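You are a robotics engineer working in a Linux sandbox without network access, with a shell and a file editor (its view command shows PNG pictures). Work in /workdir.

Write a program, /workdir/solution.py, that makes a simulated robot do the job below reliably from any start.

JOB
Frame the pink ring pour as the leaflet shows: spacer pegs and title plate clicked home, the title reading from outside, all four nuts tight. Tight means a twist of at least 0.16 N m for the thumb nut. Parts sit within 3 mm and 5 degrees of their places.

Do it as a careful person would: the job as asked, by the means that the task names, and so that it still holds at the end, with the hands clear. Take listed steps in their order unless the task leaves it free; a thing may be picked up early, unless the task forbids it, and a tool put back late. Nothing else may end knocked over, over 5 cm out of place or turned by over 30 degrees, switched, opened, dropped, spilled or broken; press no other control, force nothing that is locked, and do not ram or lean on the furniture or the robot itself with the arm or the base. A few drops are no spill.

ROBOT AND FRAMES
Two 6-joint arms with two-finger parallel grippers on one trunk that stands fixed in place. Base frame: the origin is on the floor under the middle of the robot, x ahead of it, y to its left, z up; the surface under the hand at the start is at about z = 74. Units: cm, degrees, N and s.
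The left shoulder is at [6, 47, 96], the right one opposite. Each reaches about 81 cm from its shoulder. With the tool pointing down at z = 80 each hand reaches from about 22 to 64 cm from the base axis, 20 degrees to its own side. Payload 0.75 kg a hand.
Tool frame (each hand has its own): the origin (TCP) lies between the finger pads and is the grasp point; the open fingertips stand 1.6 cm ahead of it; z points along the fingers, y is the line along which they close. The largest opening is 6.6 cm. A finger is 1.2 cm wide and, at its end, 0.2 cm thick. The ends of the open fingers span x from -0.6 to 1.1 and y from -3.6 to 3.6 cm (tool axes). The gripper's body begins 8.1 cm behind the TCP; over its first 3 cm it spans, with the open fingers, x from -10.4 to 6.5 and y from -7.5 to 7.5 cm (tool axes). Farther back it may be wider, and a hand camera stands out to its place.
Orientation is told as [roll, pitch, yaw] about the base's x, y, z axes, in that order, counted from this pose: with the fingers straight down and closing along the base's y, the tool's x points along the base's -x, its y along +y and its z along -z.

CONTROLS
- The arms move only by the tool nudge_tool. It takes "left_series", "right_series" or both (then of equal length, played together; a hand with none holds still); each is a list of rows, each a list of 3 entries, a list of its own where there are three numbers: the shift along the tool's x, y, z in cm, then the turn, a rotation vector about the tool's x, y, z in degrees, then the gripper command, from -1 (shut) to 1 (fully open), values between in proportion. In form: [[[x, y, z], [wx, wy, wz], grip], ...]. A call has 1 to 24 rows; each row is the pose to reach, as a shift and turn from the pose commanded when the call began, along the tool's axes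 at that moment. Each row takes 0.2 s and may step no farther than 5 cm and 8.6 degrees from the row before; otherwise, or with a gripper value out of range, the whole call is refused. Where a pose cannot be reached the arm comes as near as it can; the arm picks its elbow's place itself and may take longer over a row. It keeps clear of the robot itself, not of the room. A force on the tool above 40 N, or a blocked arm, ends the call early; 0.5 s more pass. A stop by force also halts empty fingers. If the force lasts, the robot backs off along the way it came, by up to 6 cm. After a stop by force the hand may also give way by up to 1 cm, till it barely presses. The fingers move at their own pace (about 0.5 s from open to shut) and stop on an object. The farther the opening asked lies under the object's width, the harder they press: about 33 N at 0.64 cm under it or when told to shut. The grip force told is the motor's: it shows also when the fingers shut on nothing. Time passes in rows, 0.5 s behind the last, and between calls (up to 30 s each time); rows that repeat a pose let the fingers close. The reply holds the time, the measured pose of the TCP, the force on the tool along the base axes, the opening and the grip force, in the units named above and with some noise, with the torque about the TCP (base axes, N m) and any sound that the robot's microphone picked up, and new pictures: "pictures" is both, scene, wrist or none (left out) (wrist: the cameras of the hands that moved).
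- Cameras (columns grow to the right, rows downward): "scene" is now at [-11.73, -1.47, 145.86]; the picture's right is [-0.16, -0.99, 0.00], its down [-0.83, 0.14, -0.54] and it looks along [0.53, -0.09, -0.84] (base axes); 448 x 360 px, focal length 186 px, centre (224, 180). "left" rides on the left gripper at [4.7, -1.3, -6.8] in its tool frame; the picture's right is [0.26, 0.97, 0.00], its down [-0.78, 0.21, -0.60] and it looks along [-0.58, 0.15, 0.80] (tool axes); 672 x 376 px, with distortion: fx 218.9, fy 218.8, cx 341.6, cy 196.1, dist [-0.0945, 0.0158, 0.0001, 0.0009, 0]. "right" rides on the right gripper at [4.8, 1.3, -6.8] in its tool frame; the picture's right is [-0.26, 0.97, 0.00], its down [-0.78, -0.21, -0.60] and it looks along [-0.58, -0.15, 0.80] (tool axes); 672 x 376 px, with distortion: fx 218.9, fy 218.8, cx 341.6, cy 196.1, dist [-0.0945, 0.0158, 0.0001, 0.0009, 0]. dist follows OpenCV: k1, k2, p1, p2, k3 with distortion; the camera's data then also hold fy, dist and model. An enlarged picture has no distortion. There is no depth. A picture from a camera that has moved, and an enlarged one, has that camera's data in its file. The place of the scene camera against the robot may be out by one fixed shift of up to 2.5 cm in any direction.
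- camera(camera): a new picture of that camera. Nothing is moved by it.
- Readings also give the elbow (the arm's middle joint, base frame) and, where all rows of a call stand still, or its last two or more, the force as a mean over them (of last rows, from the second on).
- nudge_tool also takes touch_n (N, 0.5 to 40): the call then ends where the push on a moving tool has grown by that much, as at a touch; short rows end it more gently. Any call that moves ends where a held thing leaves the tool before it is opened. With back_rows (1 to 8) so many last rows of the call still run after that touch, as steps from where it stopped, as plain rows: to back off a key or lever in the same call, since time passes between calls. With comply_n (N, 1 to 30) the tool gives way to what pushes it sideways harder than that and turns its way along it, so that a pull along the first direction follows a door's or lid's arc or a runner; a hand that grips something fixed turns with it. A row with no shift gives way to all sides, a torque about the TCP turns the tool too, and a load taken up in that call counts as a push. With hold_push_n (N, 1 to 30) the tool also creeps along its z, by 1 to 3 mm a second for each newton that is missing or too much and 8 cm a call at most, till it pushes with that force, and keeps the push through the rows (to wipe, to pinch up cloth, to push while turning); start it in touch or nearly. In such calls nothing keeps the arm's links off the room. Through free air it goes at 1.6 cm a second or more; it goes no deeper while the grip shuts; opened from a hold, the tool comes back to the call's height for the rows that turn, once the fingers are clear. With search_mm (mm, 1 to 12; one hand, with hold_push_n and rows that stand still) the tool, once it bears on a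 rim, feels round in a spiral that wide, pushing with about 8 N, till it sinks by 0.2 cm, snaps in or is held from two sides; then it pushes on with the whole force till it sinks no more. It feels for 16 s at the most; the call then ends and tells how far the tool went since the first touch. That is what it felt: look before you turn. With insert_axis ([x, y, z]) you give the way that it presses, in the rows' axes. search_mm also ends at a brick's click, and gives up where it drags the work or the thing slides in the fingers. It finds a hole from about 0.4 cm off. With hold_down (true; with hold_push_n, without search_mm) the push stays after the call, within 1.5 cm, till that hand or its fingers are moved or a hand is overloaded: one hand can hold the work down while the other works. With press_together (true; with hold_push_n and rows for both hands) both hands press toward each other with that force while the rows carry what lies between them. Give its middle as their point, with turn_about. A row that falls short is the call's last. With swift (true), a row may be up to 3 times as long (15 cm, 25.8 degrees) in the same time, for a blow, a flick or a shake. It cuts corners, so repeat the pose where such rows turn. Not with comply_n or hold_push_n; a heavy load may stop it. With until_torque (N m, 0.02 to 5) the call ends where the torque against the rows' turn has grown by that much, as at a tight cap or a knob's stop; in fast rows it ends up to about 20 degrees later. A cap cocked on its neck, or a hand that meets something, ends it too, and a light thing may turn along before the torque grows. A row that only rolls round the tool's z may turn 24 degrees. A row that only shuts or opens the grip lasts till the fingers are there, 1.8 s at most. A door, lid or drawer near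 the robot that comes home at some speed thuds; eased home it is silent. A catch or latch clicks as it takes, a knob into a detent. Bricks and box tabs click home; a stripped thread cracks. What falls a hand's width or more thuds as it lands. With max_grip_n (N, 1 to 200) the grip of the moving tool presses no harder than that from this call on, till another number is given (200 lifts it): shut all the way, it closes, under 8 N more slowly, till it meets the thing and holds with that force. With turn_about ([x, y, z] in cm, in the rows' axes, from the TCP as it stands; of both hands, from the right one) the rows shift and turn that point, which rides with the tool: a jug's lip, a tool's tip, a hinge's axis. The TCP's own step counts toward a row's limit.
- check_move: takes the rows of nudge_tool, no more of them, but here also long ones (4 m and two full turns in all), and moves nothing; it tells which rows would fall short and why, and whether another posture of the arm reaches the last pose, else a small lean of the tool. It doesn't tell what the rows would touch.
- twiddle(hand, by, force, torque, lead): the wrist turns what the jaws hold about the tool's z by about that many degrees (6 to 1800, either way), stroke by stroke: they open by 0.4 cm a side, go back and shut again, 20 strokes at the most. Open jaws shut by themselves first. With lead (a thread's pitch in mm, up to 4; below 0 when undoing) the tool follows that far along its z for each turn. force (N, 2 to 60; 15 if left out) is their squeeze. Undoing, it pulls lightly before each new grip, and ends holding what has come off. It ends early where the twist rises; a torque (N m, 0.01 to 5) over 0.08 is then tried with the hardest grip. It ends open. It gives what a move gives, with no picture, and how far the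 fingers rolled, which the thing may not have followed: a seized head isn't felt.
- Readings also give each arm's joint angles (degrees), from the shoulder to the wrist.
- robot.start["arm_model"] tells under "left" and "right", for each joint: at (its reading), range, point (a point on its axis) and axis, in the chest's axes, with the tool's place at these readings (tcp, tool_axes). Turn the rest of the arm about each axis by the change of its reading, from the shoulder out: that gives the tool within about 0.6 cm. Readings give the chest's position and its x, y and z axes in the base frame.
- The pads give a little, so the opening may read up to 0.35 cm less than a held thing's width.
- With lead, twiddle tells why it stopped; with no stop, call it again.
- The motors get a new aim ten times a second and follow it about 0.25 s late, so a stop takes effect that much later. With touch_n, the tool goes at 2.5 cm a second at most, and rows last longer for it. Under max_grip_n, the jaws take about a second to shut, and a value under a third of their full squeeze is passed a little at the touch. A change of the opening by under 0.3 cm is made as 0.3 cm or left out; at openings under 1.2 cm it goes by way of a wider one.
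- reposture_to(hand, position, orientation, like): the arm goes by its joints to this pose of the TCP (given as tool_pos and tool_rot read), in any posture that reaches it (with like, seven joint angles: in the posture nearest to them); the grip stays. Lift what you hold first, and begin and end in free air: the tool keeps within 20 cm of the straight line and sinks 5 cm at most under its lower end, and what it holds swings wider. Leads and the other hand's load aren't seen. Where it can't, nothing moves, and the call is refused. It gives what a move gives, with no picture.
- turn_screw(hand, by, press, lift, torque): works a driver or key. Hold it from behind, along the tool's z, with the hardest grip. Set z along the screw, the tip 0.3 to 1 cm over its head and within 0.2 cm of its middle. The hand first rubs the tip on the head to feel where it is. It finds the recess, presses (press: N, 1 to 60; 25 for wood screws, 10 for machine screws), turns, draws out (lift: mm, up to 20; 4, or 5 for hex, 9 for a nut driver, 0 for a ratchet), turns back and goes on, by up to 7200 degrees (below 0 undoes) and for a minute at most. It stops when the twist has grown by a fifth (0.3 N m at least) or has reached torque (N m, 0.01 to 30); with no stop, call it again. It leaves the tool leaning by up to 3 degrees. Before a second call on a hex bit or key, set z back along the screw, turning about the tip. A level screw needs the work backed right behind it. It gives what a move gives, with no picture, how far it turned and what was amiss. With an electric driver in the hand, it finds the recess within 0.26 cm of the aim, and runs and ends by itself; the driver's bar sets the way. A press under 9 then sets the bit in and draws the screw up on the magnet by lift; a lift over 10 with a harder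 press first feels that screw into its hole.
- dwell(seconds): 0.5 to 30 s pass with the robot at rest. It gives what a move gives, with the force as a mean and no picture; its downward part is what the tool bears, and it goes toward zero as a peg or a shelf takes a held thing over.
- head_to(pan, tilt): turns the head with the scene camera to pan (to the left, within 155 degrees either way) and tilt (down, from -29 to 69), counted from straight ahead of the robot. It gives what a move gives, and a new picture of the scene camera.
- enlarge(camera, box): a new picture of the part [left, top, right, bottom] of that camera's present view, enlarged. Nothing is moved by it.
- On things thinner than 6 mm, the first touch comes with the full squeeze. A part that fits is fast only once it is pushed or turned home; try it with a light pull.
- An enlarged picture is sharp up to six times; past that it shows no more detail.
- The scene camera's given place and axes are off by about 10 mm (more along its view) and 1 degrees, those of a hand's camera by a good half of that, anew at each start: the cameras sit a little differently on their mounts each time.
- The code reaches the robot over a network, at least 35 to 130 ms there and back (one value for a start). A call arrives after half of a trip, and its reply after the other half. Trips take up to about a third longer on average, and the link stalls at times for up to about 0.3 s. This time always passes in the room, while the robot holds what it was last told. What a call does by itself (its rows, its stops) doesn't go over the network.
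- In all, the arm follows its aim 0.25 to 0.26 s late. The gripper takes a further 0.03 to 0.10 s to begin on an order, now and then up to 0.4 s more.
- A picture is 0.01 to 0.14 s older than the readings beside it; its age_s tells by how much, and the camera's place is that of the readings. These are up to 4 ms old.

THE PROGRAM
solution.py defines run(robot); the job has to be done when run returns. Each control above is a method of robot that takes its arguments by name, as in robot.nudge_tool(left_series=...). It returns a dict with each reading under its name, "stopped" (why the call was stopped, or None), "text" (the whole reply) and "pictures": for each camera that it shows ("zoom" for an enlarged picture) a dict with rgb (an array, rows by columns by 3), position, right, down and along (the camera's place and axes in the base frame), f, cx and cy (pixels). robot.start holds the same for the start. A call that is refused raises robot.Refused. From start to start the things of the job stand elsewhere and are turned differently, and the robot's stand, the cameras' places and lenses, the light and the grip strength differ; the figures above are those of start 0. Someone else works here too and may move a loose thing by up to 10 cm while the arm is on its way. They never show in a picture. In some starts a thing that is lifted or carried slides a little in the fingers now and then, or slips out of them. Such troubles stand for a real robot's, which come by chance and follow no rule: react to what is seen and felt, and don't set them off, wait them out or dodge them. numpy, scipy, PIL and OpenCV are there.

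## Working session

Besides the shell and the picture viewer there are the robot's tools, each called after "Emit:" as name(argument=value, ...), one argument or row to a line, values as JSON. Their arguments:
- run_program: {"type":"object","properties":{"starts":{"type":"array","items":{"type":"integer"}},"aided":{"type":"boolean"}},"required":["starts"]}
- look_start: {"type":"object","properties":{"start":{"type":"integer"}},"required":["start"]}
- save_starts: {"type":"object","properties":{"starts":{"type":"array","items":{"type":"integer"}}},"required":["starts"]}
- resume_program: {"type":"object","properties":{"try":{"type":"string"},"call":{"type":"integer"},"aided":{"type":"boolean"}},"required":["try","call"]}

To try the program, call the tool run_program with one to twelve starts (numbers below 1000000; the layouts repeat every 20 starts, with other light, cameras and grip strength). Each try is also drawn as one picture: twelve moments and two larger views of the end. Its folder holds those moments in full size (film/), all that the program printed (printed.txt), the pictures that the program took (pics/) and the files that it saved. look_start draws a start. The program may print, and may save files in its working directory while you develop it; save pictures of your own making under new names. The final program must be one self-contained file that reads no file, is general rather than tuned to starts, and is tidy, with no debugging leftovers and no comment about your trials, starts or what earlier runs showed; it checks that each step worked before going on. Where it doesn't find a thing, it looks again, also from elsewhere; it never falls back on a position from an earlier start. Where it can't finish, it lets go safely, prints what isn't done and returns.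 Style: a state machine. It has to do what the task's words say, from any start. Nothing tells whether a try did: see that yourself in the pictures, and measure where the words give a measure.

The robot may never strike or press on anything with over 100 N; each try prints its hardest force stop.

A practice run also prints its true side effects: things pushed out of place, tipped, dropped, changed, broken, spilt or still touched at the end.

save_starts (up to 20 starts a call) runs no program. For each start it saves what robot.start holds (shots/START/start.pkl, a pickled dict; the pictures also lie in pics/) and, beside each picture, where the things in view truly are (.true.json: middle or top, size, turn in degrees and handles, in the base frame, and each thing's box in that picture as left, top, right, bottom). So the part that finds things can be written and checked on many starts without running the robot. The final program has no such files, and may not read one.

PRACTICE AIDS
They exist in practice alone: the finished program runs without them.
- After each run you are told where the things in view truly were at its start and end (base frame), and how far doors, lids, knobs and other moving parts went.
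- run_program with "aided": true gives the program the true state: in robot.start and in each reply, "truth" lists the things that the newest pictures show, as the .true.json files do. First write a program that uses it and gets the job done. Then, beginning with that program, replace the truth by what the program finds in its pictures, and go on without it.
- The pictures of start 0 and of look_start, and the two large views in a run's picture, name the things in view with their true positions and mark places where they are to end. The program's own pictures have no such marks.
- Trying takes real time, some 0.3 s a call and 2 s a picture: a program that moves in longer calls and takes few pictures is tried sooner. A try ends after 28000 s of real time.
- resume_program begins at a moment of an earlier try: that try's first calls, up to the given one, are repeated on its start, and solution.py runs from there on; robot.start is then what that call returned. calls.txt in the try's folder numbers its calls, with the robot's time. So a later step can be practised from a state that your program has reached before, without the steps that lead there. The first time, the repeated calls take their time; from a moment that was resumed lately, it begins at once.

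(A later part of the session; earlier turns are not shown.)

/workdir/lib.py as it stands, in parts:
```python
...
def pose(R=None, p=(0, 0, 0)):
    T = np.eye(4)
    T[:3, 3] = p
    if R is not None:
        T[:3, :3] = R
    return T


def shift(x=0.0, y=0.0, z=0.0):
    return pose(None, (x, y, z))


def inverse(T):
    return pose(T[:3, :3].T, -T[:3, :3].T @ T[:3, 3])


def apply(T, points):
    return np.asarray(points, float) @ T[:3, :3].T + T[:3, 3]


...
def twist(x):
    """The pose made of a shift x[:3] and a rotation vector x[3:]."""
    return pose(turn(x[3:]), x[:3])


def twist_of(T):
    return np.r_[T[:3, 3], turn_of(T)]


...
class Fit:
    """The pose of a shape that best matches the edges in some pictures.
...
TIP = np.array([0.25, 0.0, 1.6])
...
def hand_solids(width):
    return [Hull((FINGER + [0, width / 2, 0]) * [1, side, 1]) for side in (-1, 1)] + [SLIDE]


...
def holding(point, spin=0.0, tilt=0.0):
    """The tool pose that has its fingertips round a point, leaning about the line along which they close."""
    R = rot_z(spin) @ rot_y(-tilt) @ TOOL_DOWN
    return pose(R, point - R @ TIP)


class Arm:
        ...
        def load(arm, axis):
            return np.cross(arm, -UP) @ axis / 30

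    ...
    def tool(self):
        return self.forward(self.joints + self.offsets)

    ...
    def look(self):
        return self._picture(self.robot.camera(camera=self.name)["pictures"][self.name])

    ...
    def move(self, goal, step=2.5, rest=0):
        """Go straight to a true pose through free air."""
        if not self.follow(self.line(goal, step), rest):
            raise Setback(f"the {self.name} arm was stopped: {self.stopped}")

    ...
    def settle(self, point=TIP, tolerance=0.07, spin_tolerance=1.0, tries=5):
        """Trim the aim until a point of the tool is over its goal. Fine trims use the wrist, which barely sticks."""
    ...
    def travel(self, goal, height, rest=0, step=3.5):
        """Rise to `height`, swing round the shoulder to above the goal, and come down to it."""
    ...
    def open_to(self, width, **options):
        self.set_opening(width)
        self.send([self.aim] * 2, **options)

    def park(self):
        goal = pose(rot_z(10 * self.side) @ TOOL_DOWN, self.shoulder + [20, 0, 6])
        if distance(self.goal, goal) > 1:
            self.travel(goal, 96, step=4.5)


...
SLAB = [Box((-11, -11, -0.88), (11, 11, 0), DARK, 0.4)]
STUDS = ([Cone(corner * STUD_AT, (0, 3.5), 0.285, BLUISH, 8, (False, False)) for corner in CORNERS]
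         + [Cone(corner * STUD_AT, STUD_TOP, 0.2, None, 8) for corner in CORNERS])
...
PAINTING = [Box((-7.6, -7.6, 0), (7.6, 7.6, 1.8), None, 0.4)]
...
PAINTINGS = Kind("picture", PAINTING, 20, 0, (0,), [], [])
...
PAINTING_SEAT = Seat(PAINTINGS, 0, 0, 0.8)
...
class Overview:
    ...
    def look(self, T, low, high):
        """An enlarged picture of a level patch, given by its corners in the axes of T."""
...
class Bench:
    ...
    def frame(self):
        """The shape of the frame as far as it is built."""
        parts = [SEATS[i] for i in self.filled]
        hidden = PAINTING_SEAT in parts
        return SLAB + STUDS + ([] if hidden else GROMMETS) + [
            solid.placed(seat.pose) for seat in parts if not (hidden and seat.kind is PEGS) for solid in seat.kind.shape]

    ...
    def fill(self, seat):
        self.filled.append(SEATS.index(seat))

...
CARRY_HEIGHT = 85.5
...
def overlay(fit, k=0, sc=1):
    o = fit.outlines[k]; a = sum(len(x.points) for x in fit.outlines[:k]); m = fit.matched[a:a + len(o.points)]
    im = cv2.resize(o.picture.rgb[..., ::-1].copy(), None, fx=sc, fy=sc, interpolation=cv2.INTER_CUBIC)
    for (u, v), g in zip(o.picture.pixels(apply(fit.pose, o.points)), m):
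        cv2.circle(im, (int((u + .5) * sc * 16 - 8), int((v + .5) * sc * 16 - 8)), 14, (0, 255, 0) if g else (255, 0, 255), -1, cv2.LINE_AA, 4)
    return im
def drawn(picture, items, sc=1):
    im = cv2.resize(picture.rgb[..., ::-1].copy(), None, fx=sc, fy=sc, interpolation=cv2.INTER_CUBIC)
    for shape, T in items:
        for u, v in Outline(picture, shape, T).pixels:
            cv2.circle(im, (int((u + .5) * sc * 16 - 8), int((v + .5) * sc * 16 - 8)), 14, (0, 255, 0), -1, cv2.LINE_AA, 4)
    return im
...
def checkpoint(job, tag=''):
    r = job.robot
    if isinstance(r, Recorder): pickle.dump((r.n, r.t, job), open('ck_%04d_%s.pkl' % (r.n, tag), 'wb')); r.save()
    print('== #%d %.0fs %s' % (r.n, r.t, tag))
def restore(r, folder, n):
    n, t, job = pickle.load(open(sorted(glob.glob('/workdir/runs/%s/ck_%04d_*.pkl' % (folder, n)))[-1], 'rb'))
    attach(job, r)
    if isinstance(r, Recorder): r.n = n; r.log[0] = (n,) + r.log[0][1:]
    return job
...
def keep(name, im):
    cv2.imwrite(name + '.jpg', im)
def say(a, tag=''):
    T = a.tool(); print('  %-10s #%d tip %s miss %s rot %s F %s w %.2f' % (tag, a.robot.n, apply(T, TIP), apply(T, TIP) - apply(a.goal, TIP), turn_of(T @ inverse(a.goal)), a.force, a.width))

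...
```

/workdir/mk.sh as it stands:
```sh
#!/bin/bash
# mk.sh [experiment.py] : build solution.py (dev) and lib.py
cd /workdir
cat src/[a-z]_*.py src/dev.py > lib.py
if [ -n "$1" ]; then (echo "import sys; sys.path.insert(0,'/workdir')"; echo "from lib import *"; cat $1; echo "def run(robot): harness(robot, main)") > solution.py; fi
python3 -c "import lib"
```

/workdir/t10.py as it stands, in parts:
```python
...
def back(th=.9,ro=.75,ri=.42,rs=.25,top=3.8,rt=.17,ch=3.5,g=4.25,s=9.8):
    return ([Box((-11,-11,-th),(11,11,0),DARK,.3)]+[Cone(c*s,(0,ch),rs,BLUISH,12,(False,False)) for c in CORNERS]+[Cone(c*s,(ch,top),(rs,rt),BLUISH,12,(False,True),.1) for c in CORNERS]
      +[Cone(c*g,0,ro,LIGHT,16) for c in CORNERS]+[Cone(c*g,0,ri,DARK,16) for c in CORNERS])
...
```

```bash
cd /workdir; cat src/f_finding.py src/g_bench.py
```

```text
# ---------------------------------------------------------------------------- finding the parts

class Map:
    """Some pictures redrawn as a map of the work board, true for things at one height above it.

    `red`, `blue` and `light` are logarithmic, and counted from the board's own colour.
    """

    STEP = 0.2

    def __init__(self, pictures, board, height, others):
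        xs, ys = np.arange(-23, 17, self.STEP), np.arange(-52, 52, self.STEP)
        local = np.stack(np.meshgrid(xs, ys, [height], indexing="ij"), -1)[:, :, 0]
        self.points, self.yaw, self.before_leaflet = apply(board, local), yaw_of(board), local[..., 0] < 15
        colour, nearest = np.ones(local.shape, np.float32), np.full(local.shape[:2], np.inf)
        for picture in pictures:
            off_centre = abs(picture.pixels(self.points) / picture.rgb.shape[1::-1] - 0.5).max(-1)
            better = picture.shows(self.points) & (off_centre < nearest)
            better[better] = picture.unblocked(self.points[better], others, 0.3)
            colour[better], nearest[better] = picture.colours(self.points)[better], off_centre[better]
        self.seen, logs = nearest < np.inf, np.log(colour + 3)
        layers = np.stack([logs[..., 0] - logs[..., 1], logs[..., 2] - logs[..., 1], logs[..., 1]], -1)
        ground = layers[self.seen & (abs(local[..., 0] + 2) < 15) & (abs(local[..., 1]) < 37)]
        if len(ground) > 100:
            ground = ground[ground[:, 2] > np.percentile(ground[:, 2], 90) - 0.8]
            blueness = ground[:, 1] - ground[:, 0]
            layers -= np.median(ground[blueness >= np.percentile(blueness, 65)], 0)
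        self.red, self.blue, self.light = np.moveaxis(layers, -1, 0)

    def like(self, red, blue, spread):
        return np.exp(-((self.red - red) ** 2 + (self.blue - blue) ** 2) / spread ** 2) * self.seen

    def brass(self):
        return np.clip(-self.blue - 1.5 * self.red, 0, 0.4) / 0.4 * (self.red > 0.12) * (self.light > -1) * self.seen

    def patches(self, field, length, width, least, rim=0.0, clear=0.8):
        """The poses of patches of this size that a field fills, best first. What lies round them counts against."""
        span = np.arange(-length / 2 - 2, length / 2 + 2.1, self.STEP)
        xs, ys = np.meshgrid(span - span.mean(), span - span.mean(), indexing="ij")
        angles, scores = [0] if length == width else np.arange(-90, 90, 60 / length), []

        def off_axis(x, y, angle):
            along, across = np.tensordot(rot_z(-angle)[:2, :2], [x, y], 1)
            return np.hypot(np.maximum(abs(along) - (length - width) / 2, 0), across) - width / 2

        for angle in angles:
            off = off_axis(xs, ys, angle)
            inner, outer = off <= 0, abs(off - clear - 0.4) < 0.4
            kernel = inner / inner.sum() - rim * outer / outer.sum()
            scores.append(cv2.filter2D(field.astype(np.float32), -1, kernel, borderType=cv2.BORDER_CONSTANT))
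        best, score, found = np.argmax(scores, 0), np.max(scores, 0), []
        while score.max() > least and len(found) < 8:
            place = np.unravel_index(score.argmax(), score.shape)
            point, yaw = self.points[place], angles[best[place]] + self.yaw
            found.append(flat(*point, yaw))
            x, y, _ = np.moveaxis(self.points - point, -1, 0)
            score[off_axis(x, y, yaw) < 0.7 * width] = 0
        return found

    def small_things(self):
        """Pegs, nuts and the plate, each where it would be if it stood upright on the board."""
        brass = self.brass()
        nuts = self.patches((brass > 0.75) * 1.0, 1.8, 1.8, 0.42, 1.5)
        for T in nuts:
            brass[np.linalg.norm(self.points - T[:3, 3], axis=-1) < 1.7] = 0
        plates = self.patches(np.minimum(brass / 0.45, 1), 5.4, 1.2, 0.25, 0.7)[:1]
        white = self.like(0.1, -0.1, 0.075) * (self.light > -0.4)
        pegs = self.patches(white * self.before_leaflet, 2.2, 2.2, 0.4, 1.0)
        return [Thing(kind, shift(z=kind.rest - 1) @ T) for kind, found in ((PEGS, pegs), (NUTS, nuts), (PLATES, plates))
                for T in found]


def find_painting(pictures, board, others):
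    chart = Map(pictures, board, 4.2, others)
    pink = (chart.red + 0.6 * chart.blue > 0.27) * chart.seen
    fits = []
    for T in chart.patches(pink, 15, 15, 0.3)[:1]:
        picture = facing(pictures, T)
        for yaw in (0, -8, 8, -18, 18, -30, 30):
            guess = slide_to_edges(picture, PAINTING, T @ flat(0, 0, -1.8, yaw), 24, others)
            fits.append(Fit([picture], PAINTING, guess, (2, 2, 0.1, 0.5, 0.5, 8), others=others))
    best = max(fits, key=lambda fit: fit.quality, default=None)
    return [Thing(PAINTINGS, best.pose)] if best and best.quality > 0.45 else []


def find_rails(pictures, board, others):
    chart, rails = Map(pictures, board, RAIL_HEIGHT, others), []
    for T in chart.patches(chart.like(0.32, -0.48, 0.11), 19, 2.2, 0.45, 0.2, 1.4):
        picture, fits = facing(pictures, T), []
        for shape in (LOWER_RAIL, UPPER_RAIL):
            for along in (-1.5, 1.5):
                guess = slide_to_edges(picture, shape, T @ shift(along, 0, -RAIL_HEIGHT), 12, others)
                fits.append((Fit([picture], shape, guess, (2, 2, 0.15, 4, 0.5, 4), (6, 4, 3, 2), others), shape))
        fit, shape = max(fits, key=lambda pair: pair[0].quality)
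        if fit.quality > 0.66 and all(abs(apply(inverse(rail.pose), fit.pose[:3, 3])[1]) > 2 for rail in rails):
            kind = UPPER_RAILS if shape is UPPER_RAIL else DRILLED_RAILS if is_drilled(picture, fit.pose) else LOWER_RAILS
            rails.append(Thing(kind, fit.pose))
    return rails


def is_drilled(picture, T):
    """Whether a rail has the plate's two dark holes in its top."""
    patch = np.stack(np.meshgrid(np.linspace(-0.7, 0.7, 15), np.linspace(-0.7, 0.7, 15), [RAIL_HEIGHT]), -1)[:, :, 0]
    lights = [picture.colours(apply(T, patch + [x, 0, 0])).mean(-1) for x in (-1.8, 1.8)]
    return all(light.min() < 0.72 * np.median(light) for light in lights)


def facing(pictures, T):
    """The picture that has a place nearest its middle."""
    return min(pictures, key=lambda picture: abs(picture.pixels(T[:3, 3]) / picture.rgb.shape[1::-1] - 0.5).max())


def examine(thing, views, others):
    """Fit a thing to the hand's pictures of it. Each view is a wide picture and an enlarged one."""
    kind, wide = thing.kind, views[-1][0]
    scale = wide.focal[0] / np.linalg.norm(thing.pose[:3, 3] - wide.camera[:3, 3])
    upright = flat(*thing.pose[:3, 3], yaw_of(thing.pose))
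    fits = []
    for guess in ([thing.pose] if tilt_of(thing.pose) > 2 else []) + [upright @ tilt for tilt in kind.tilts]:
        guess = slide_to_edges(wide, kind.shape, guess, int(1.6 * scale), others, keep_level=False)
        fits.append(Fit([wide], kind.shape, guess, kind.freedom, (6, 4, 3, 2, 2), others))
    fits = sorted(fits, key=lambda fit: -fit.quality)[:3]
    close = [pictures[-1] for pictures in views]
    fits = [Fit(close, kind.shape, fit.pose, kind.freedom, (12, 8, 5, 3, 3), others) for fit in fits]
    return max(fits, key=lambda fit: fit.quality)


# ---------------------------------------------------------------------------- what lies where

def levelled(T, z):
    return flat(T[0, 3], T[1, 3], z, yaw_of(T))


class Bench:
    """What is known of the work board: the frame, which of its seats are filled, and the loose things."""

    def __init__(self, overview, back, seen_back):
        self.overview, self.back, self.home = overview, back, back
        self.filled, self.loose = [], []
        overview.correction = back @ inverse(seen_back)
        self.board = back @ shift(z=-BACK_HEIGHT)
        self._find_board()

    def _find_board(self):
        """Fit the board. Being wide, it also tells the head camera's slant better than the frame back does."""
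        pictures, others = self._tiles(), [(BACK, self.back)]
        best = None
        for x, y in sorted(np.ndindex(9, 9), key=lambda step: np.hypot(step[0] - 4, step[1] - 4)):
            guess = self.board @ shift(2.5 * (x - 4), 2.5 * (y - 4))
            fit = Fit(pictures, BOARD + RACKS, guess, (3, 3, 1, 2, 2, 3), (16, 12, 8, 5, 3, 2), others)
            best = fit if best is None or fit.quality > best.quality else best
            if best.quality > 0.6:
                break
        else:
            return
        offset = inverse(best.pose) @ self.back
        guess = best.pose @ levelled(offset, BACK_HEIGHT)
        guess = slide_to_edges(pictures[1], BACK, guess, 12)
        seen = Fit(pictures, BACK, guess, (2, 2, 0.01, 0.01, 0.01, 3)).pose
        self.board = levelled(self.back @ inverse(seen) @ best.pose, self.board[2, 3])
        self.overview.correction = self.back @ inverse(seen) @ self.overview.correction

    def _tiles(self):
        return [self.overview.look(self.board @ shift(z=1), (-21, y - 17), (17, y + 17)) for y in (-31, 0, 31)]

    def frame(self):
        """The shape of the frame as far as it is built."""
        parts = [SEATS[i] for i in self.filled]
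        hidden = PAINTING_SEAT in parts
        return SLAB + STUDS + ([] if hidden else GROMMETS) + [
            solid.placed(seat.pose) for seat in parts if not (hidden and seat.kind is PEGS) for solid in seat.kind.shape]

    def open_seats(self, seats):
        return [seat for seat in seats if SEATS.index(seat) not in self.filled]

    def fill(self, seat):
        self.filled.append(SEATS.index(seat))

    def ground(self):
        return [(BOARD + TABLE, self.board), (SLAB, self.back)]

    def obstacles(self, but=None):
        return ([(RACKS + BARS + LEAFLET, self.board), (self.frame()[len(SLAB):], self.back)]
                + [thing.solid() for thing in self.loose if thing is not but])

    def screens(self, but=None):
        """What may hide a thing from a camera."""
        return [(RACKS, self.board), (self.frame(), self.back)] + [
            thing.solid() for thing in self.loose if thing is not but and thing.kind.size > 10]

    def track_frame(self, picture, others=(), reach=24, yaws=(0, -5, 5, -12, 12)):
        """Find the frame again near where it was. Tells whether that worked."""
        shape, freedom = self.frame(), (1.5, 1.5, 0.1, 0.3, 0.3, 3)
        best = Fit([picture], shape, self.back, freedom, others=others)
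        for yaw in yaws:
            if best.quality > 0.75:
                break
            guess = slide_to_edges(picture, shape, self.back @ flat(0, 0, 0, yaw), reach, others)
            best = max(best, Fit([picture], shape, guess, freedom, others=others), key=lambda fit: fit.quality)
        self.fit = best
        if best.quality > 0.55:
            self.back, self.seen_back = levelled(best.pose, self.home[2, 3]), best.pose
        return best.quality > 0.55

    def survey(self, pictures=None):
        """List the loose things, from the head camera's pictures or from others."""
        if pictures is None:
            pictures = self._tiles()
            if not (self.track_frame(pictures[1]) or self.track_frame(pictures[1], (), 120, range(-40, 41, 5))):
                raise Setback("the frame is not to be seen")
        self.loose = []
        built = [(self.frame()[len(SLAB):], self.back)]
        if self.open_seats([PAINTING_SEAT]):
            self.loose += find_painting(pictures, self.board, built)
        if self.open_seats(LOWER_SEATS + UPPER_SEATS):
            self.loose += find_rails(pictures, self.board, self.screens())
        hiding = built + [thing.solid() for thing in self.loose]
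        self.loose += Map(pictures, self.board, 1.0, hiding).small_things()
```

```bash
cd /workdir; cat src/h_hands.py src/j_job.py src/dev.py x1.py sh.py
```

```text
# ---------------------------------------------------------------------------- taking and setting down

SPARE = 1.1
CARRY_HEIGHT = 85.5


class Way:
    """How an arm takes a thing and where it brings it: tool poses, and the pose of the thing at the end."""

    def __init__(self, cost, arm, width, pick, target):
        self.cost, self.arm, self.width, self.pick, self.target = cost, arm, width, pick, target


class Hands:
    """The skills that all parts need: choosing a grip, taking a part, and bringing it over its place."""

    def __init__(self, arms, bench):
        self.arms, self.bench = arms, bench
        self.thing, self.held = None, None

    def costs(self, arm, tools, width, but=None):
        """The cost of each of some tool poses: awkward joints, and fingers close to other things."""
        costs = np.array([arm.strain(T) for T in tools])
        usable = np.flatnonzero(costs < np.inf)
        if len(usable):
            hand = np.r_[hand_points(width + SPARE), hand_points(width)[:12]]
            points = np.array([apply(tools[i], hand) for i in usable])
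            gap = least_gap(points, self.bench.obstacles(but), 0.8)
            floor = least_gap(points, self.bench.ground(), 0.3)
            costs[usable] += np.where((gap < -0.15) | (floor < -0.05), np.inf, 12 * (0.8 - gap) ** 2 + 8 * (0.3 - floor))
        return costs

    def ways(self, arm, thing, place, holds=None):
        """The best way for this arm to bring a thing to a place (None: only to take it), if there is one."""
        kind, best = thing.kind, None
        for own_cost, width, hold in holds or kind.holds:
            if best and own_cost > best.cost:
                continue
            picks = [thing.pose @ spin @ hold for spin in kind.turns]
            costs = self.costs(arm, picks, width, thing)
            costs += [np.linalg.norm(turn_of(inverse(arm.goal) @ T)) / 200 for T in picks]
            cost, pick, target = own_cost + costs.min(), picks[costs.argmin()], None
            if place is not None and cost < (best.cost if best else np.inf):
                costs = self.costs(arm, [place @ spin @ hold for spin in kind.turns], width, thing)
                cost, target = cost + costs.min(), place @ kind.turns[costs.argmin()] @ hold @ inverse(pick) @ thing.pose
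            if cost < (best.cost if best else np.inf):
                best = Way(cost, arm, width, pick, target)
        return best

    def best_way(self, thing, place, holds=None):
        ways = [self.ways(arm, thing, place, holds) for arm in self.arms]
        return min(filter(None, ways), key=lambda way: way.cost, default=None)

    def clear_for(self, arm):
        for other in self.arms:
            if other is not arm:
                other.park()

    def view(self, arm, thing):
        wide = arm.look()
        if thing.kind.size > 10:
            return [wide]
        return [wide, arm.look_closer(wide, thing.pose[:3, 3], thing.kind.size + 1.5)]

    def inspect(self, arm, thing, goal, views):
        """Look at a thing from a tool pose, and correct its pose."""
        self.clear_for(arm)
        arm.travel(goal, CARRY_HEIGHT if distance(arm.goal, goal) > 6 else 0, rest=3)
        views.append(self.view(arm, thing))
        fit = examine(thing, views, self.bench.screens(thing))
        self.fit = fit
        if fit.quality < 0.6:
            raise Setback(f"the {thing.kind.name} is not where it was seen")
        thing.pose = fit.pose

    def take(self, way, thing):
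        arm, goal = way.arm, way.pick
        arm.set_opening(way.width + SPARE)
        arm.move(goal @ shift(z=-2.2), 1.5, rest=2)
        arm.settle()
        arm.move(goal, 0.6, rest=2)
        if apply(inverse(goal), arm.tool()[:3, 3])[2] < -0.6:
            raise Setback(f"the fingers do not get down round the {thing.kind.name}")
        arm.settle()
        arm.open_to(0)
        if abs(arm.width - way.width + 0.12) > 0.3:
            raise Setback(f"the fingers missed the {thing.kind.name}")
        self.thing, self.held = thing, inverse(arm.tool()) @ thing.pose
        self.bench.loose.remove(thing)
        arm.move(shift(z=2) @ goal, 1.0)

    def hover(self, arm, target, height):
        """Carry the thing to above its target on the frame, and measure both afresh. Gives the target's true pose."""
        bench, kind = self.bench, self.thing.kind
        local = inverse(bench.back) @ target
        arm.travel(shift(z=height) @ target @ inverse(self.held), CARRY_HEIGHT, rest=3)
        self.thing.pose = arm.tool() @ self.held
        views = self.view(arm, self.thing)
        fit = Fit(views[-1:], kind.shape, self.thing.pose, np.array(kind.freedom) / 3, (10, 6, 4, 3, 3))
        if fit.quality < 0.65:
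            fit = max(fit, examine(self.thing, [views], ()), key=lambda f: f.quality)
        self.fit = fit
        if fit.quality < 0.5:
            raise Setback(f"the {kind.name} is not to be seen in the fingers")
        self.held = inverse(views[-1].tool) @ fit.pose
        if not bench.track_frame(views[0], [(kind.shape, fit.pose)]):
            raise Setback("the frame is not where it was")
        return bench.seen_back @ local

    def height_over(self, arm, target):
        return apply(inverse(target), (arm.tool() @ self.held)[:3, 3])[2]

    def bring(self, arm, target, height, step=0.5, rest=2):
        """Move the held thing to a height over its target."""
        arm.move(target @ shift(z=height) @ inverse(self.held), step, rest)

    def let_go(self, arm):
        arm.push(np.zeros(3), rest=0)
        arm.open_to(arm.width + SPARE + 0.15)
        self.thing = self.held = None
        arm.move(arm.goal @ shift(z=-5.5), 1.2, rest=3)


class Job:
    def __init__(self, robot):
        self.robot = robot
        self.arms = self.left, self.right = Arm(robot, "left"), Arm(robot, "right")
        self.overview = Overview(robot)

    def prepare(self):
        for arm in self.arms:
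            arm.resync()
            arm.park()
        self.overview.point(0, 50)
        picture, fit = self.overview.find_back()
        calibration = Calibration(self.arms, fit.pose)
        for arm in self.arms:
            calibration.learn(arm)
            arm.park()
        self.bench = Bench(self.overview, calibration.back, fit.pose)
        self.hands = Hands(self.arms, self.bench)


# ======== development harness (not part of the final program)
import pickle, os, sys, time, traceback, json, glob
np.set_printoptions(precision=2, suppress=True, linewidth=200)
class Recorder:
    def __init__(s, robot):
        s._r = robot; s.start = robot.start; s.Refused = robot.Refused; s.log = []; s.n = 0; s.t = 0; s.truth = {}
        s._rec('start', {}, robot.start)
    def _rec(s, name, k, r):
        e = {a: v for a, v in r.items() if a != 'pictures'}
        e['pictures'] = {c: {a: v for a, v in p.items() if a != 'rgb'} for c, p in (r.get('pictures') or {}).items()}
        s.t = r.get('time_s', s.t); s.log.append((s.n, name, k, e))
    def __getattr__(s, name):
        if name.startswith('_'): raise AttributeError(name)
        f = getattr(s._r, name)
        def g(**k):
            s.n += 1
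            try: r = f(**k)
            except s.Refused as e:
                s.log.append((s.n, name, k, {'refused': str(e)})); raise
            s._rec(name, k, r)
            x = [l for l in r.get('text', '').split('\n') if l and not l.startswith(('left_', 'right_', 'chest', 'head pan', 'time_s', 'left joints', 'right joints', 'taken', 'truth', 'stops so far'))]
            if x and name not in ('camera', 'enlarge'): print('    #%d %.0fs %s: %s' % (s.n, s.t, name, ' | '.join(x)[:400]))
            return r
        return g
    def __reduce__(s): return (dict, ())
    def save(s): pickle.dump(s.log, open('log.pkl', 'wb'))
class Replay:
    class Refused(Exception): pass
    def __init__(s, folder):
        s.folder = folder; s.log = pickle.load(open(folder + '/log.pkl', 'rb')); s.i = 0; s.n = s.log[0][0]; s.t = 0
        have = sorted({int(os.path.basename(f).split('_')[0]) for f in glob.glob(folder + '/pics/*.png')} - {0}); want = [e[0] for e in s.log[1:] if e[3].get('pictures')]
        s.num = dict(zip(want, have)); s.start = s.get(0)
    def get(s, i):
        n, name, k, e = s.log[i]
        if 'refused' in e: raise s.Refused(e['refused'])
        e = dict(e); s.t = e.get('time_s', s.t)
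        fs = {c: '%s/pics/%03d_%s.png' % (s.folder, s.num.get(n, 0), c) for c in e['pictures']}
        e['pictures'] = {c: dict(p, rgb=np.ascontiguousarray(cv2.imread(fs[c])[..., ::-1])) for c, p in e['pictures'].items() if os.path.exists(fs[c])}
        return e
    def seek(s, n): s.i = [e[0] for e in s.log].index(n); s.n = n
    def __getattr__(s, name):
        if name.startswith('_'): raise AttributeError(name)
        def g(**k):
            s.i += 1; s.n += 1
            if s.i >= len(s.log) or s.log[s.i][1] != name: raise SystemExit('replay diverges at call %d: %s' % (s.n, name))
            return s.get(s.i)
        return g
    def __reduce__(s): return (dict, ())
    def save(s): pass
def overlay(fit, k=0, sc=1):
    o = fit.outlines[k]; a = sum(len(x.points) for x in fit.outlines[:k]); m = fit.matched[a:a + len(o.points)]
    im = cv2.resize(o.picture.rgb[..., ::-1].copy(), None, fx=sc, fy=sc, interpolation=cv2.INTER_CUBIC)
    for (u, v), g in zip(o.picture.pixels(apply(fit.pose, o.points)), m):
        cv2.circle(im, (int((u + .5) * sc * 16 - 8), int((v + .5) * sc * 16 - 8)), 14, (0, 255, 0) if g else (255, 0, 255), -1, cv2.LINE_AA, 4)
    return im
def drawn(picture, items, sc=1):
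    im = cv2.resize(picture.rgb[..., ::-1].copy(), None, fx=sc, fy=sc, interpolation=cv2.INTER_CUBIC)
    for shape, T in items:
        for u, v in Outline(picture, shape, T).pixels:
            cv2.circle(im, (int((u + .5) * sc * 16 - 8), int((v + .5) * sc * 16 - 8)), 14, (0, 255, 0), -1, cv2.LINE_AA, 4)
    return im
def sheet(ims, cols, path='/workdir/v/a.png', sc=1):
    H = max(i.shape[0] for i in ims); W = max(i.shape[1] for i in ims); rows = -(-len(ims) // cols)
    out = np.zeros((rows * H, cols * W, 3), np.uint8)
    for k, i in enumerate(ims): out[k // cols * H:k // cols * H + i.shape[0], k % cols * W:k % cols * W + i.shape[1]] = i
    cv2.imwrite(path, out if sc == 1 else cv2.resize(out, None, fx=sc, fy=sc, interpolation=cv2.INTER_AREA))
def P(T): return np.r_[T[:3, 3], yaw_of(T), tilt_of(T)]
def attach(job, r):
    job.robot = job.overview.robot = r
    for a in job.arms: a.robot = r
def checkpoint(job, tag=''):
    r = job.robot
    if isinstance(r, Recorder): pickle.dump((r.n, r.t, job), open('ck_%04d_%s.pkl' % (r.n, tag), 'wb')); r.save()
    print('== #%d %.0fs %s' % (r.n, r.t, tag))
def restore(r, folder, n):
    n, t, job = pickle.load(open(sorted(glob.glob('/workdir/runs/%s/ck_%04d_*.pkl' % (folder, n)))[-1], 'rb'))
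    attach(job, r)
    if isinstance(r, Recorder): r.n = n; r.log[0] = (n,) + r.log[0][1:]
    return job
def truths(name, start):
    return [t for t in json.load(open('/workdir/shots/%d/pics/000_scene.true.json' % (start % 20)))['things'] if t['name'] == name]
def this_start(): return int(os.getcwd().split('start')[-1].split('_')[0])
def harness(robot, main):
    r = Recorder(robot); keep = sys.stdout; sys.stdout = open('out.txt', 'w', buffering=1)
    try: main(r)
    except Exception: traceback.print_exc(file=sys.stdout); print('CRASH', traceback.format_exc()[-300:], file=keep)
    finally: r.save(); sys.stdout = keep
def revive(p): p.smooth = cv2.GaussianBlur(p.rgb.astype(np.float32), (0, 0), 0.7); return p
def shape_fit(views, fn, par, rounds=5, reaches=(10, 6, 4, 3), free=(.5, .5, .5, 5, 5, 5)):
    keys = list(par); par = dict(par)
    for k in range(rounds):
        H = np.eye(len(keys)); g = np.zeros(len(keys)); fits = []
        for v in views:
            fit = Fit([v[0]], fn(**par), v[1], free, reaches); v[1] = T = fit.pose; fits.append(fit)
            if not fit.outlines: continue
            o = fit.outlines[0]; eye = apply(inverse(T), v[0].camera[:3, 3]); r = o.misses(T); pts = o.points; J = []
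            for key in keys:
                Q = np.concatenate([p.edges(eye) for p in fn(**dict(par, **{key: par[key] + 1e-4}))])[:, :3]
                if len(Q) == len(o.kept): o.points = Q[o.kept]; J.append((o.misses(T) - r) / 1e-4); o.points = pts
                else: J.append(0 * r)
            J = np.stack(J, 1); J[abs(J) > 500] = 0; K = np.stack([(o.misses(T @ twist(e * 1e-3)) - r) / 1e-3 for e in np.eye(6)], 1)
            w = (o.weights / (1 + (r / (3 if k < rounds - 2 else 1.2)) ** 2) ** 2)[:, None]; M = np.linalg.inv(K.T @ (K * w) + np.diag(1 / np.array(free) ** 2)); C = J.T @ (K * w)
            H += J.T @ (J * w) - C @ M @ C.T; g += J.T @ (w[:, 0] * r) - C @ M @ (K.T @ (w[:, 0] * r))
        for key, x in zip(keys, np.clip(-np.linalg.solve(H, g), -.1, .1)): par[key] += x
    print({k: round(float(v), 3) for k, v in par.items()}, np.array([f.quality for f in fits]))
    return par, fits
def keep(name, im):
    cv2.imwrite(name + '.jpg', im)
def say(a, tag=''):
    T = a.tool(); print('  %-10s #%d tip %s miss %s rot %s F %s w %.2f' % (tag, a.robot.n, apply(T, TIP), apply(T, TIP) - apply(a.goal, TIP), turn_of(T @ inverse(a.goal)), a.force, a.width))

KINDS={k.name:k for k in (PEGS,NUTS,PLATES,DRILLED_RAILS,LOWER_RAILS,UPPER_RAILS,PAINTINGS)}
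def kind_named(n): return KINDS[n]
Kind.__reduce__=lambda k:(kind_named,(k.name,))
Picture.__getstate__=lambda p:{k:v for k,v in p.__dict__.items() if k!='smooth'}
def _set(p,d): p.__dict__.update(d); revive(p)
Picture.__setstate__=_set
def edgewise(y,z,pitch,flip,width=6.6):
    c,s=np.cos(np.radians(pitch)),np.sin(np.radians(pitch))
    Z=np.array([0,-c,-s]); Y=flip*np.array([0,-s,c]); R=np.stack([np.cross(Y,Z),Y,Z],1)
    return pose(R,np.array([0,y,z])-R@(TIP-[0,flip*width/2,0]))
def main(robot):
    job=restore(robot,'023_start8',170); b,h,a=job.bench,job.hands,job.left
    a.resync()
    thing=[t for t in b.loose if t.kind is PAINTINGS][0]
    a.set_opening(6.6)
    a.travel(thing.pose@holding((0,3,12),-20),CARRY_HEIGHT,rest=3)
    w=a.look(); f=Fit([w],PAINTING,slide_to_edges(w,PAINTING,thing.pose,14),(1,1,.3,1,1,3)); print(P(thing.pose),P(f.pose),f.quality); keep('a',overlay(f))
    T=levelled(f.pose,f.pose[2,3]); thing.pose=T
    for flip in(1,-1): print(flip,a.backward(T@edgewise(5.4,-.9,19,flip)),a.backward(b.back@edgewise(6,1,19,flip)))
    flip=max((1,-1),key=lambda s:a.slack(T@edgewise(5.4,-.9,19,s)))
    a.travel(T@edgewise(9.6,2,22,flip),88,rest=1); a.move(T@edgewise(9.2,-.85,20,flip),1,rest=2); a.settle(); say(a,'pre')
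    keep('b',drawn(a.look(),[(PAINTING,T)]))
    a.move(T@edgewise(5.2,-.9,20,flip),0.8,rest=2); say(a,'in')
    keep('c',drawn(a.look(),[(PAINTING,T)]))
    for wd in(5.2,3.8,2.6,0): a.open_to(wd); say(a,'close')
    ov=lambda:job.overview.look(b.board,(-14,-14),(16,40))
    pivot=shift(0,-3.6,0); G=T@pivot@twist([0,0,0,12,0,0])@inverse(pivot)
    w=a.look(); f=Fit([w],PAINTING,G,(1,1,1,5,3,3),(20,12,8,5,3,2)); print('gripped',twist_of(inverse(G)@f.pose),f.quality); keep('d',overlay(f)); keep('d2',drawn(ov(),[(PAINTING,f.pose)]))
    held=inverse(w.tool)@f.pose
    a.move(shift(z=4.8)@a.goal,0.8,rest=3); say(a,'lifted')
    w=a.look(); f=Fit([w],PAINTING,w.tool@held,(1,1,1,5,3,3),(20,12,8,5,3,2)); print('lifted',twist_of(inverse(w.tool@held)@f.pose),f.quality,P(f.pose)); keep('e',overlay(f)); keep('e2',drawn(ov(),[(PAINTING,f.pose)]))
    job.held=inverse(w.tool)@f.pose; job.flip=flip
    checkpoint(job,'lifted')
import sys,glob,os,cv2,numpy as np
from lib import sheet
d=sys.argv[1]; d=sorted(glob.glob('runs/*'))[-1] if d=='.' else glob.glob('runs/'+d+'*')[0]
fs=[f for p in (sys.argv[4:] or ['*.jpg']) for f in sorted(glob.glob(d+'/'+p))]
ims=[]
for f in fs:
    im=cv2.imread(f); im=np.ascontiguousarray(im[::-1,::-1]) if im.shape[1]==672 else im
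    cv2.putText(im,os.path.basename(f),(4,16),0,.6,(0,255,255),1); ims.append(im)
sheet(ims,int(sys.argv[2]),sc=float(sys.argv[3]))
```

View /workdir/start0/pics/000_scene.png

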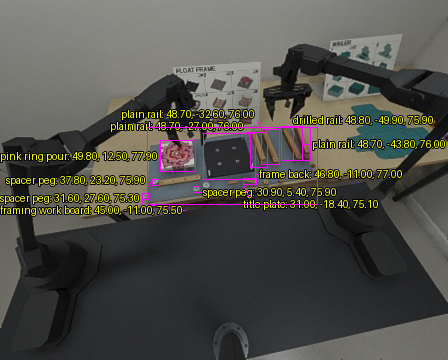

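```bash
cd /workdir; ls runs/024_start8 runs/024_start8/pics | head -60; cat runs/024_start8/out.txt; python3 - <<'E'
import json
d=json.load(open('shots/8/pics/000_scene.true.json'))
for t in d['things']: print({k:v for k,v in t.items() if k!='box'})
print([k for k in d])
E
python3 sh.py . 3 0.7
```

```text
runs/024_start8:
a.jpg
b.jpg
c.jpg
calls.txt
ck_0193_lifted.pkl
d.jpg
d2.jpg
e.jpg
e2.jpg
film
film.png
log.pkl
out.txt
pics
printed.txt
solution.py

runs/024_start8/pics:
200_zoom.json
200_zoom.png
203_left.json
203_left.png
213_left.json
213_left.png
216_left.json
216_left.png
221_left.json
221_left.png
222_zoom.json
222_zoom.png
224_left.json
224_left.png
225_zoom.json
225_zoom.png
[49.84 27.23 76.93 -0.13  0.13] [49.81 27.33 76.93 -0.11  0.16] 0.9736842105263158
1 [ -6.65  49.74  95.43  73.55  78.25 125.4 ] [ 23.74  49.31  94.49  97.38  60.94 128.28]
-1 [ -6.57  50.28  94.05  73.44  78.44 -53.77] [ 23.49  49.82  93.2   96.74  61.   -50.82]
  pre        #181 tip [49.93 35.42 79.21] miss [0.1  0.02 0.03] rot [ 0.1  -0.9  -0.13] F [-3.4 -2.   1.1] w 6.60
  in         #183 tip [50.04 31.51 79.34] miss [0.22 0.11 0.21] rot [ 0.18 -1.08 -0.3 ] F [ 3.8  1.8 -4.1] w 6.60
  close      #185 tip [50.07 31.49 79.38] miss [0.25 0.08 0.25] rot [ 0.08 -1.37 -0.2 ] F [ 4.1  0.6 -4.2] w 5.22
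  close      #186 tip [50.09 31.49 79.36] miss [0.27 0.08 0.23] rot [ 0.08 -1.27 -0.1 ] F [ 4.6  0.6 -5.2] w 3.82
  close      #187 tip [50.1  31.47 79.4 ] miss [0.28 0.06 0.27] rot [ 0.08 -1.27 -0.1 ] F [ 2.5  0.3 -3.3] w 2.62
  close      #188 tip [50.12 31.38 79.62] miss [ 0.3  -0.03  0.49] rot [-0.12 -1.26 -0.11] F [ 3.5 -0.1 -0.6] w 1.82
gripped [ 0.12 -0.46  0.12  0.82  0.19 -2.36] 0.9333333333333333
  lifted     #191 tip [49.76 31.19 83.94] miss [-0.06 -0.22  0.01] rot [ 0.03 -0.69 -0.41] F [ 5.   0.  -5.3] w 1.73
lifted [ 0.03  0.19 -0.59  6.22 -0.64  0.36] 0.9186991869918699 [49.55 26.91 81.49 -2.52 19.18]
== #193 281s lifted
{'name': 'frame back', 'centre': [46.8, 4.0, 77.0], 'size': [22.0, 22.0, 4.9], 'yaw': -90.0, 'tilt': 0, 'foot_top_z': [74.6, 79.5]}
{'name': 'pink ring pour', 'centre': [49.7, 27.5, 77.9], 'size': [15.2, 15.2, 1.8], 'yaw': -90.0, 'tilt': 0, 'foot_top_z': [77.0, 78.8]}
{'name': 'drilled rail', 'centre': [48.8, -23.2, 76.0], 'size': [22.0, 2.4, 2.8], 'yaw': -180.0, 'tilt': 0, 'foot_top_z': [74.6, 77.4]}
{'name': 'plain rail', 'centre': [48.8, -12.0, 76.0], 'size': [22.0, 2.4, 2.8], 'yaw': -180.0, 'tilt': 0, 'foot_top_z': [74.6, 77.4]}
{'name': 'plain rail', 'centre': [48.8, -17.6, 76.0], 'size': [22.0, 2.4, 2.8], 'yaw': -180.0, 'tilt': 180, 'foot_top_z': [74.6, 77.4]}
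{'name': 'plain rail', 'centre': [48.8, -28.8, 76.0], 'size': [22.0, 2.4, 2.8], 'yaw': -180.0, 'tilt': 180, 'foot_top_z': [74.6, 77.4]}
{'name': 'spacer peg', 'centre': [38.8, 40.3, 75.9], 'size': [2.6, 2.6, 2.6], 'yaw': 105.0, 'tilt': 0, 'foot_top_z': [74.6, 77.2]}
{'name': 'spacer peg', 'centre': [29.3, 35.3, 75.9], 'size': [2.6, 2.6, 2.6], 'yaw': -41.0, 'tilt': 0, 'foot_top_z': [74.6, 77.2]}
{'name': 'spacer peg', 'centre': [33.0, 42.8, 75.3], 'size': [2.6, 2.6, 2.6], 'yaw': 115.0, 'tilt': 0, 'foot_top_z': [74.0, 76.6]}
{'name': 'spacer peg', 'centre': [32.2, 28.5, 75.9], 'size': [2.6, 2.6, 2.6], 'yaw': -66.0, 'tilt': 0, 'foot_top_z': [74.6, 77.2]}
{'name': 'thumb nut', 'centre': [31.4, -6.6, 75.2], 'size': [2.0, 2.0, 1.2], 'yaw': -82.0, 'tilt': 0, 'foot_top_z': [74.6, 75.8]}
{'name': 'thumb nut', 'centre': [40.1, -35.0, 74.9], 'size': [2.0, 2.0, 1.2], 'yaw': 0.0, 'tilt': 19, 'foot_top_z': [74.0, 75.8]}
{'name': 'thumb nut', 'centre': [30.7, -34.9, 74.9], 'size': [2.0, 2.0, 1.2], 'yaw': 126.0, 'tilt': 20, 'foot_top_z': [73.9, 75.9]}
{'name': 'thumb nut', 'centre': [29.5, -26.8, 75.2], 'size': [2.0, 2.0, 1.2], 'yaw': 148.0, 'tilt': 0, 'foot_top_z': [74.6, 75.8]}
{'name': 'title plate', 'centre': [31.3, 11.2, 75.1], 'size': [5.8, 1.6, 1.1], 'yaw': 88.0, 'tilt': 0, 'foot_top_z': [74.6, 75.7]}
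{'name': 'framing work board', 'centre': [45.0, 4.0, 75.5], 'size': [76.0, 33.5, 3.0], 'yaw': -90.0, 'tilt': 0, 'foot_top_z': [74.0, 77.0]}
['time_s', 'things']
```

View /workdir/v/a.png

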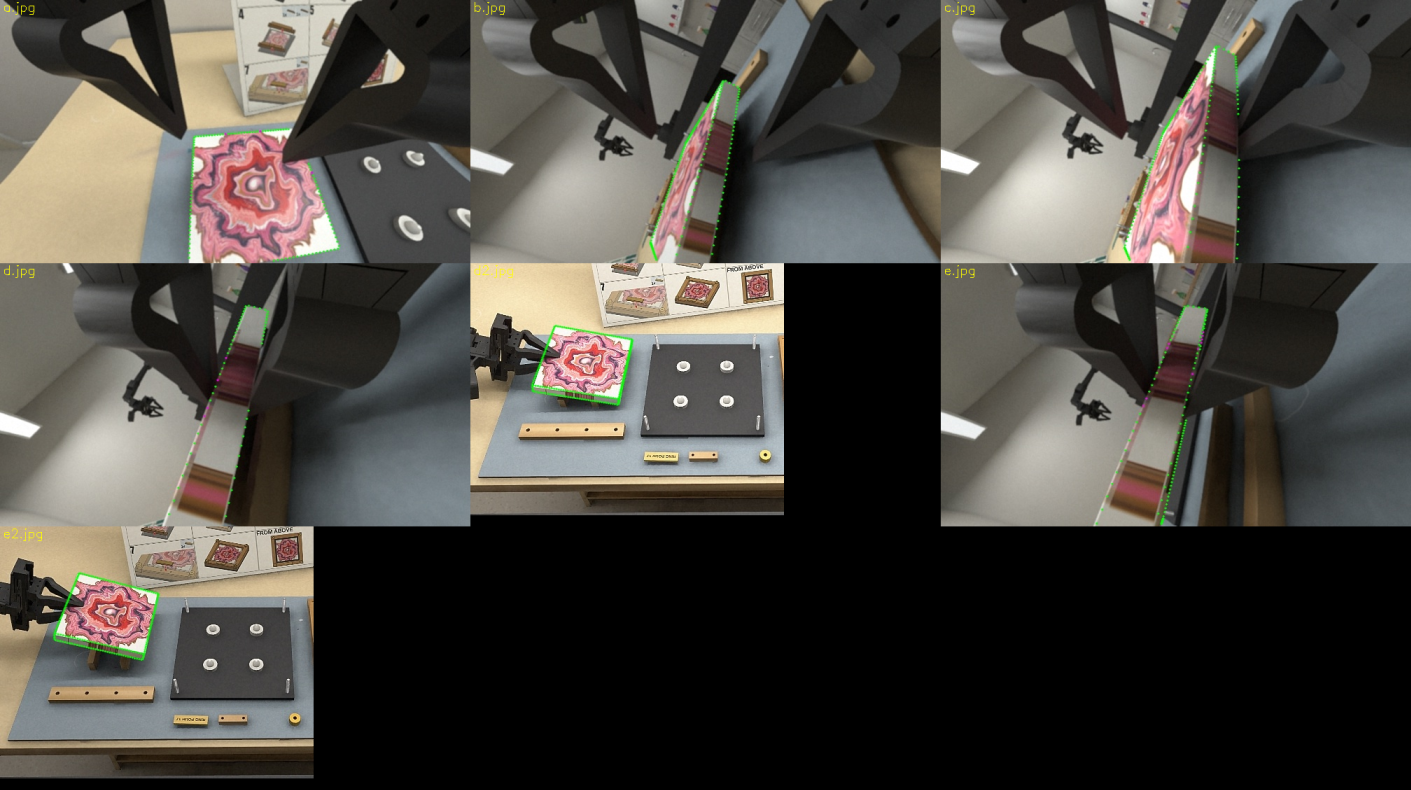

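```bash
cd /workdir; cat > x1.py <<'E'
def edgewise(y,z,pitch,flip,width=6.6):
    c,s=np.cos(np.radians(pitch)),np.sin(np.radians(pitch))
    Z=np.array([0,-c,-s]); Y=flip*np.array([0,-s,c]); R=np.stack([np.cross(Y,Z),Y,Z],1)
    return pose(R,np.array([0,y,z])-R@(TIP-[0,flip*width/2,0]))
def main(robot):
    job=restore(robot,'024_start8',193); b,h,a=job.bench,job.hands,job.left
    held,flip=job.held,job.flip
    ov=lambda:job.overview.look(b.board,(-14,-14),(16,24))
    def tilted(t,z): return shift(0,-4.25,z)@twist([0,0,0,t,0,0])@shift(0,4.25,0)
    t=twist_of(inverse(b.back)@a.tool()@held)[3]; print('tilt',t)
    a.move(b.back@tilted(t,5.2)@inverse(held),2); a.move(b.back@tilted(t,3.0)@inverse(held),1,rest=3); a.settle(); say(a,'hover')
    checkpoint(job,'hover')
    w=a.look(); f=Fit([w],PAINTING,w.tool@held,(1,1,1,5,3,3),(12,8,5,3,2)); print('inhand',twist_of(inverse(w.tool@held)@f.pose),f.quality)
    g=Fit([w],b.frame(),b.back,(1,1,1,1,1,1),others=[(PAINTING,f.pose)]); print('frame',twist_of(inverse(b.back)@g.pose),g.quality,g.count); keep('a',drawn(w,[(PAINTING,f.pose),(b.frame(),g.pose)]))
    print('wrist rel',twist_of(inverse(g.pose@tilted(t,3))@f.pose), 'arm rel',twist_of(inverse(b.back@tilted(t,3))@f.pose))
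    o=ov(); o.blockers=[(hand_solids(a.width),a.tool())]
    for fr in((1,1,.1,1,1,3),(1,1,1,3,3,3)):
        f2=Fit([o],PAINTING,f.pose,fr,(12,8,5,3,2)); g2=Fit([o],b.frame(),b.back,(1,1,.05,.3,.3,2),others=[(PAINTING,f2.pose)])
        print('head rel',twist_of(inverse(g2.pose@tilted(t,3))@f2.pose),f2.quality,g2.quality,np.sqrt(np.diag(f2.spread)))
    keep('b',overlay(f2))
    held=inverse(w.tool)@f.pose
    t=twist_of(inverse(b.back)@a.tool()@held)[3]
    a.move(b.back@tilted(t,3.0)@inverse(held),1,rest=2); a.settle(apply(held,(0,-4.25,0)),spin_tolerance=9); say(a,'hover2')
    a.move(b.back@tilted(t,1.0)@inverse(held),0.3,rest=2); say(a,'down'); keep('c',a.look().rgb[...,::-1])
    for wd in(2.6,3.6,4.6,5.6,6.6): a.open_to(wd); say(a,'open')
    keep('d',a.look().rgb[...,::-1]); keep('e',ov().rgb[...,::-1])
    print(apply(inverse(b.back)@a.tool(),TIP-[0,flip*3.3,0]))
    a.move(b.back@edgewise(5.8,0.7,23,flip),0.3,rest=2); say(a,'low'); keep('f',a.look().rgb[...,::-1])
    a.move(b.back@edgewise(7.0,0.5,26,flip),0.4,rest=0); a.move(b.back@edgewise(8.6,0.6,33,flip),0.4,rest=2); say(a,'out'); keep('g',a.look().rgb[...,::-1])
    a.move(b.back@edgewise(9.6,7,33,flip),1.5,rest=1)
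    a.travel(b.back@holding((0,2,14),-20),CARRY_HEIGHT,rest=3)
    w=a.look(); goal=b.back@PAINTING_SEAT.pose
    f=Fit([w],PAINTING,goal,(1,1,1,3,3,3),(12,8,5,3,2)); g=Fit([w],SLAB+STUDS,b.back,(1,1,1,1,1,1),others=[(PAINTING,f.pose)]); print('placed',twist_of(inverse(g.pose@PAINTING_SEAT.pose)@f.pose),f.quality,g.quality); keep('h',overlay(f))
    b.loose=[t for t in b.loose if t.kind is not PAINTINGS]; b.fill(PAINTING_SEAT); a.park()
    checkpoint(job,'painting')
E
./mk.sh x1.py
```

```text
(no output)
```

Emit:
resume_program(
  try="024_start8",
  call=193,
)

```text
start 8: the program ran to its end; ended at 323 s after 31 calls; force stops 0; side effects: none; picture: runs/025_start8/film.png
truly, at the start (base frame, cm): frame back middle [46.8, 4.0, 77.0], turned -90.0 degrees; pink ring pour middle [49.7, 27.5, 77.9], turned -90.0 degrees; drilled rail middle [48.8, -23.2, 76.0], turned -180.0 degrees; plain rail middle [48.8, -12.0, 76.0], turned -180.0 degrees; plain rail middle [48.8, -17.6, 76.0], turned -180.0 degrees; plain rail middle [48.8, -28.8, 76.0], turned -180.0 degrees; spacer peg middle [38.8, 40.3, 75.9], turned 105.0 degrees; spacer peg middle [29.3, 35.3, 75.9], turned -41.0 degrees; spacer peg middle [33.0, 42.8, 75.3], turned 115.0 degrees; spacer peg middle [32.2, 28.5, 75.9], turned -66.0 degrees; thumb nut middle [31.4, -6.6, 75.2], turned -82.0 degrees; thumb nut middle [40.1, -35.0, 74.9], turned 0.0 degrees; thumb nut middle [30.7, -34.9, 74.9], turned 126.0 degrees; thumb nut middle [29.5, -26.8, 75.2], turned 148.0 degrees; title plate middle [31.3, 11.2, 75.1], turned 88.0 degrees; framing work board middle [45.0, 4.0, 75.5], turned -90.0 degrees
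truly, at the end (base frame, cm): frame back middle [46.6, 4.2, 77.0], turned -91.0 degrees; pink ring pour middle [46.6, 3.3, 77.9], turned -90.0 degrees; drilled rail middle [48.8, -23.2, 76.0], turned -180.0 degrees; plain rail middle [48.8, -12.0, 76.0], turned -180.0 degrees; plain rail middle [48.8, -17.6, 76.0], turned -180.0 degrees; plain rail middle [48.8, -28.8, 76.0], turned -180.0 degrees; thumb nut middle [31.4, -6.6, 75.2], turned -82.0 degrees; thumb nut middle [30.7, -35.0, 74.9], turned 126.0 degrees; thumb nut middle [29.5, -26.8, 75.2], turned 148.0 degrees; title plate middle [31.3, 11.2, 75.1], turned 88.0 degrees
```

```bash
cd /workdir; cat $(ls -d runs/* | tail -1)/out.txt; python3 sh.py . 3 0.75
```

```text
tilt 19.1272068423066
  hover      #199 tip [46.79  7.89 82.29] miss [-0.01  0.06 -0.18] rot [-0.33 -0.27  0.3 ] F [ 0.5 -1.  -0.2] w 1.73
== #199 290s hover
inhand [ 0.01  0.01 -0.08  0.74  0.06 -0.04] 0.9416666666666667
frame [-0.05  0.1   0.11  0.36 -0.06 -0.48] 0.7159533073929961 257
wrist rel [ 0.08 -0.1  -0.34  0.03  0.15  0.71] arm rel [ 0.02  0.01 -0.27  0.4  -0.07  0.28]
head rel [ 0.01 -0.05 -0.29  0.05  0.27  2.61] 0.995260663507109 0.9616438356164384 [0.06 0.02 0.07 0.19 0.14 0.11]
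head rel [ 0.07 -0.07 -0.35 -0.    0.2   2.6 ] 0.9952380952380953 0.9590163934426229 [0.09 0.03 0.1  0.2  0.15 0.11]
  hover2     #205 tip [46.76  7.86 82.53] miss [-0.03  0.07 -0.02] rot [-1.09 -0.13  0.44] F [-0.8 -0.7  0.1] w 1.73
  down       #206 tip [46.91  7.82 81.01] miss [0.12 0.03 0.46] rot [-1.23 -0.45  0.46] F [-4.2  2.4  2.2] w 1.73
  open       #208 tip [47.01  7.83 81.05] miss [0.23 0.04 0.5 ] rot [-1.32 -0.75  0.56] F [-4.   1.9  1.9] w 2.62
  open       #209 tip [47.05  7.83 81.06] miss [0.26 0.04 0.51] rot [-1.42 -0.75  0.65] F [-3.7  1.6  2.8] w 3.63
  open       #210 tip [47.11  7.84 81.1 ] miss [0.32 0.05 0.54] rot [-1.42 -0.75  0.75] F [-2.8  1.3  1.9] w 4.65
  open       #211 tip [47.13  7.8  81.1 ] miss [0.35 0.01 0.55] rot [-1.53 -0.86  0.44] F [-4.9  1.6  2.2] w 5.66
  open       #212 tip [47.18  7.8  81.11] miss [0.39 0.01 0.56] rot [-1.62 -0.96  0.54] F [-1.6 -0.5  0.9] w 6.60
[0.46 5.05 2.33]
  low        #215 tip [46.98  8.3  79.93] miss [0.18 0.01 0.54] rot [-1.32 -0.4   0.58] F [-3.9  1.3  2.6] w 6.60
  out        #218 tip [46.84 10.63 79.28] miss [0.04 0.05 0.26] rot [-1.13  0.13  0.48] F [ 5.1 -2.5 -3.9] w 6.60
placed [-0.01 -0.8   0.54  6.62 -0.3   0.64] 0.9911504424778761 1.0
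== #224 323s painting
```

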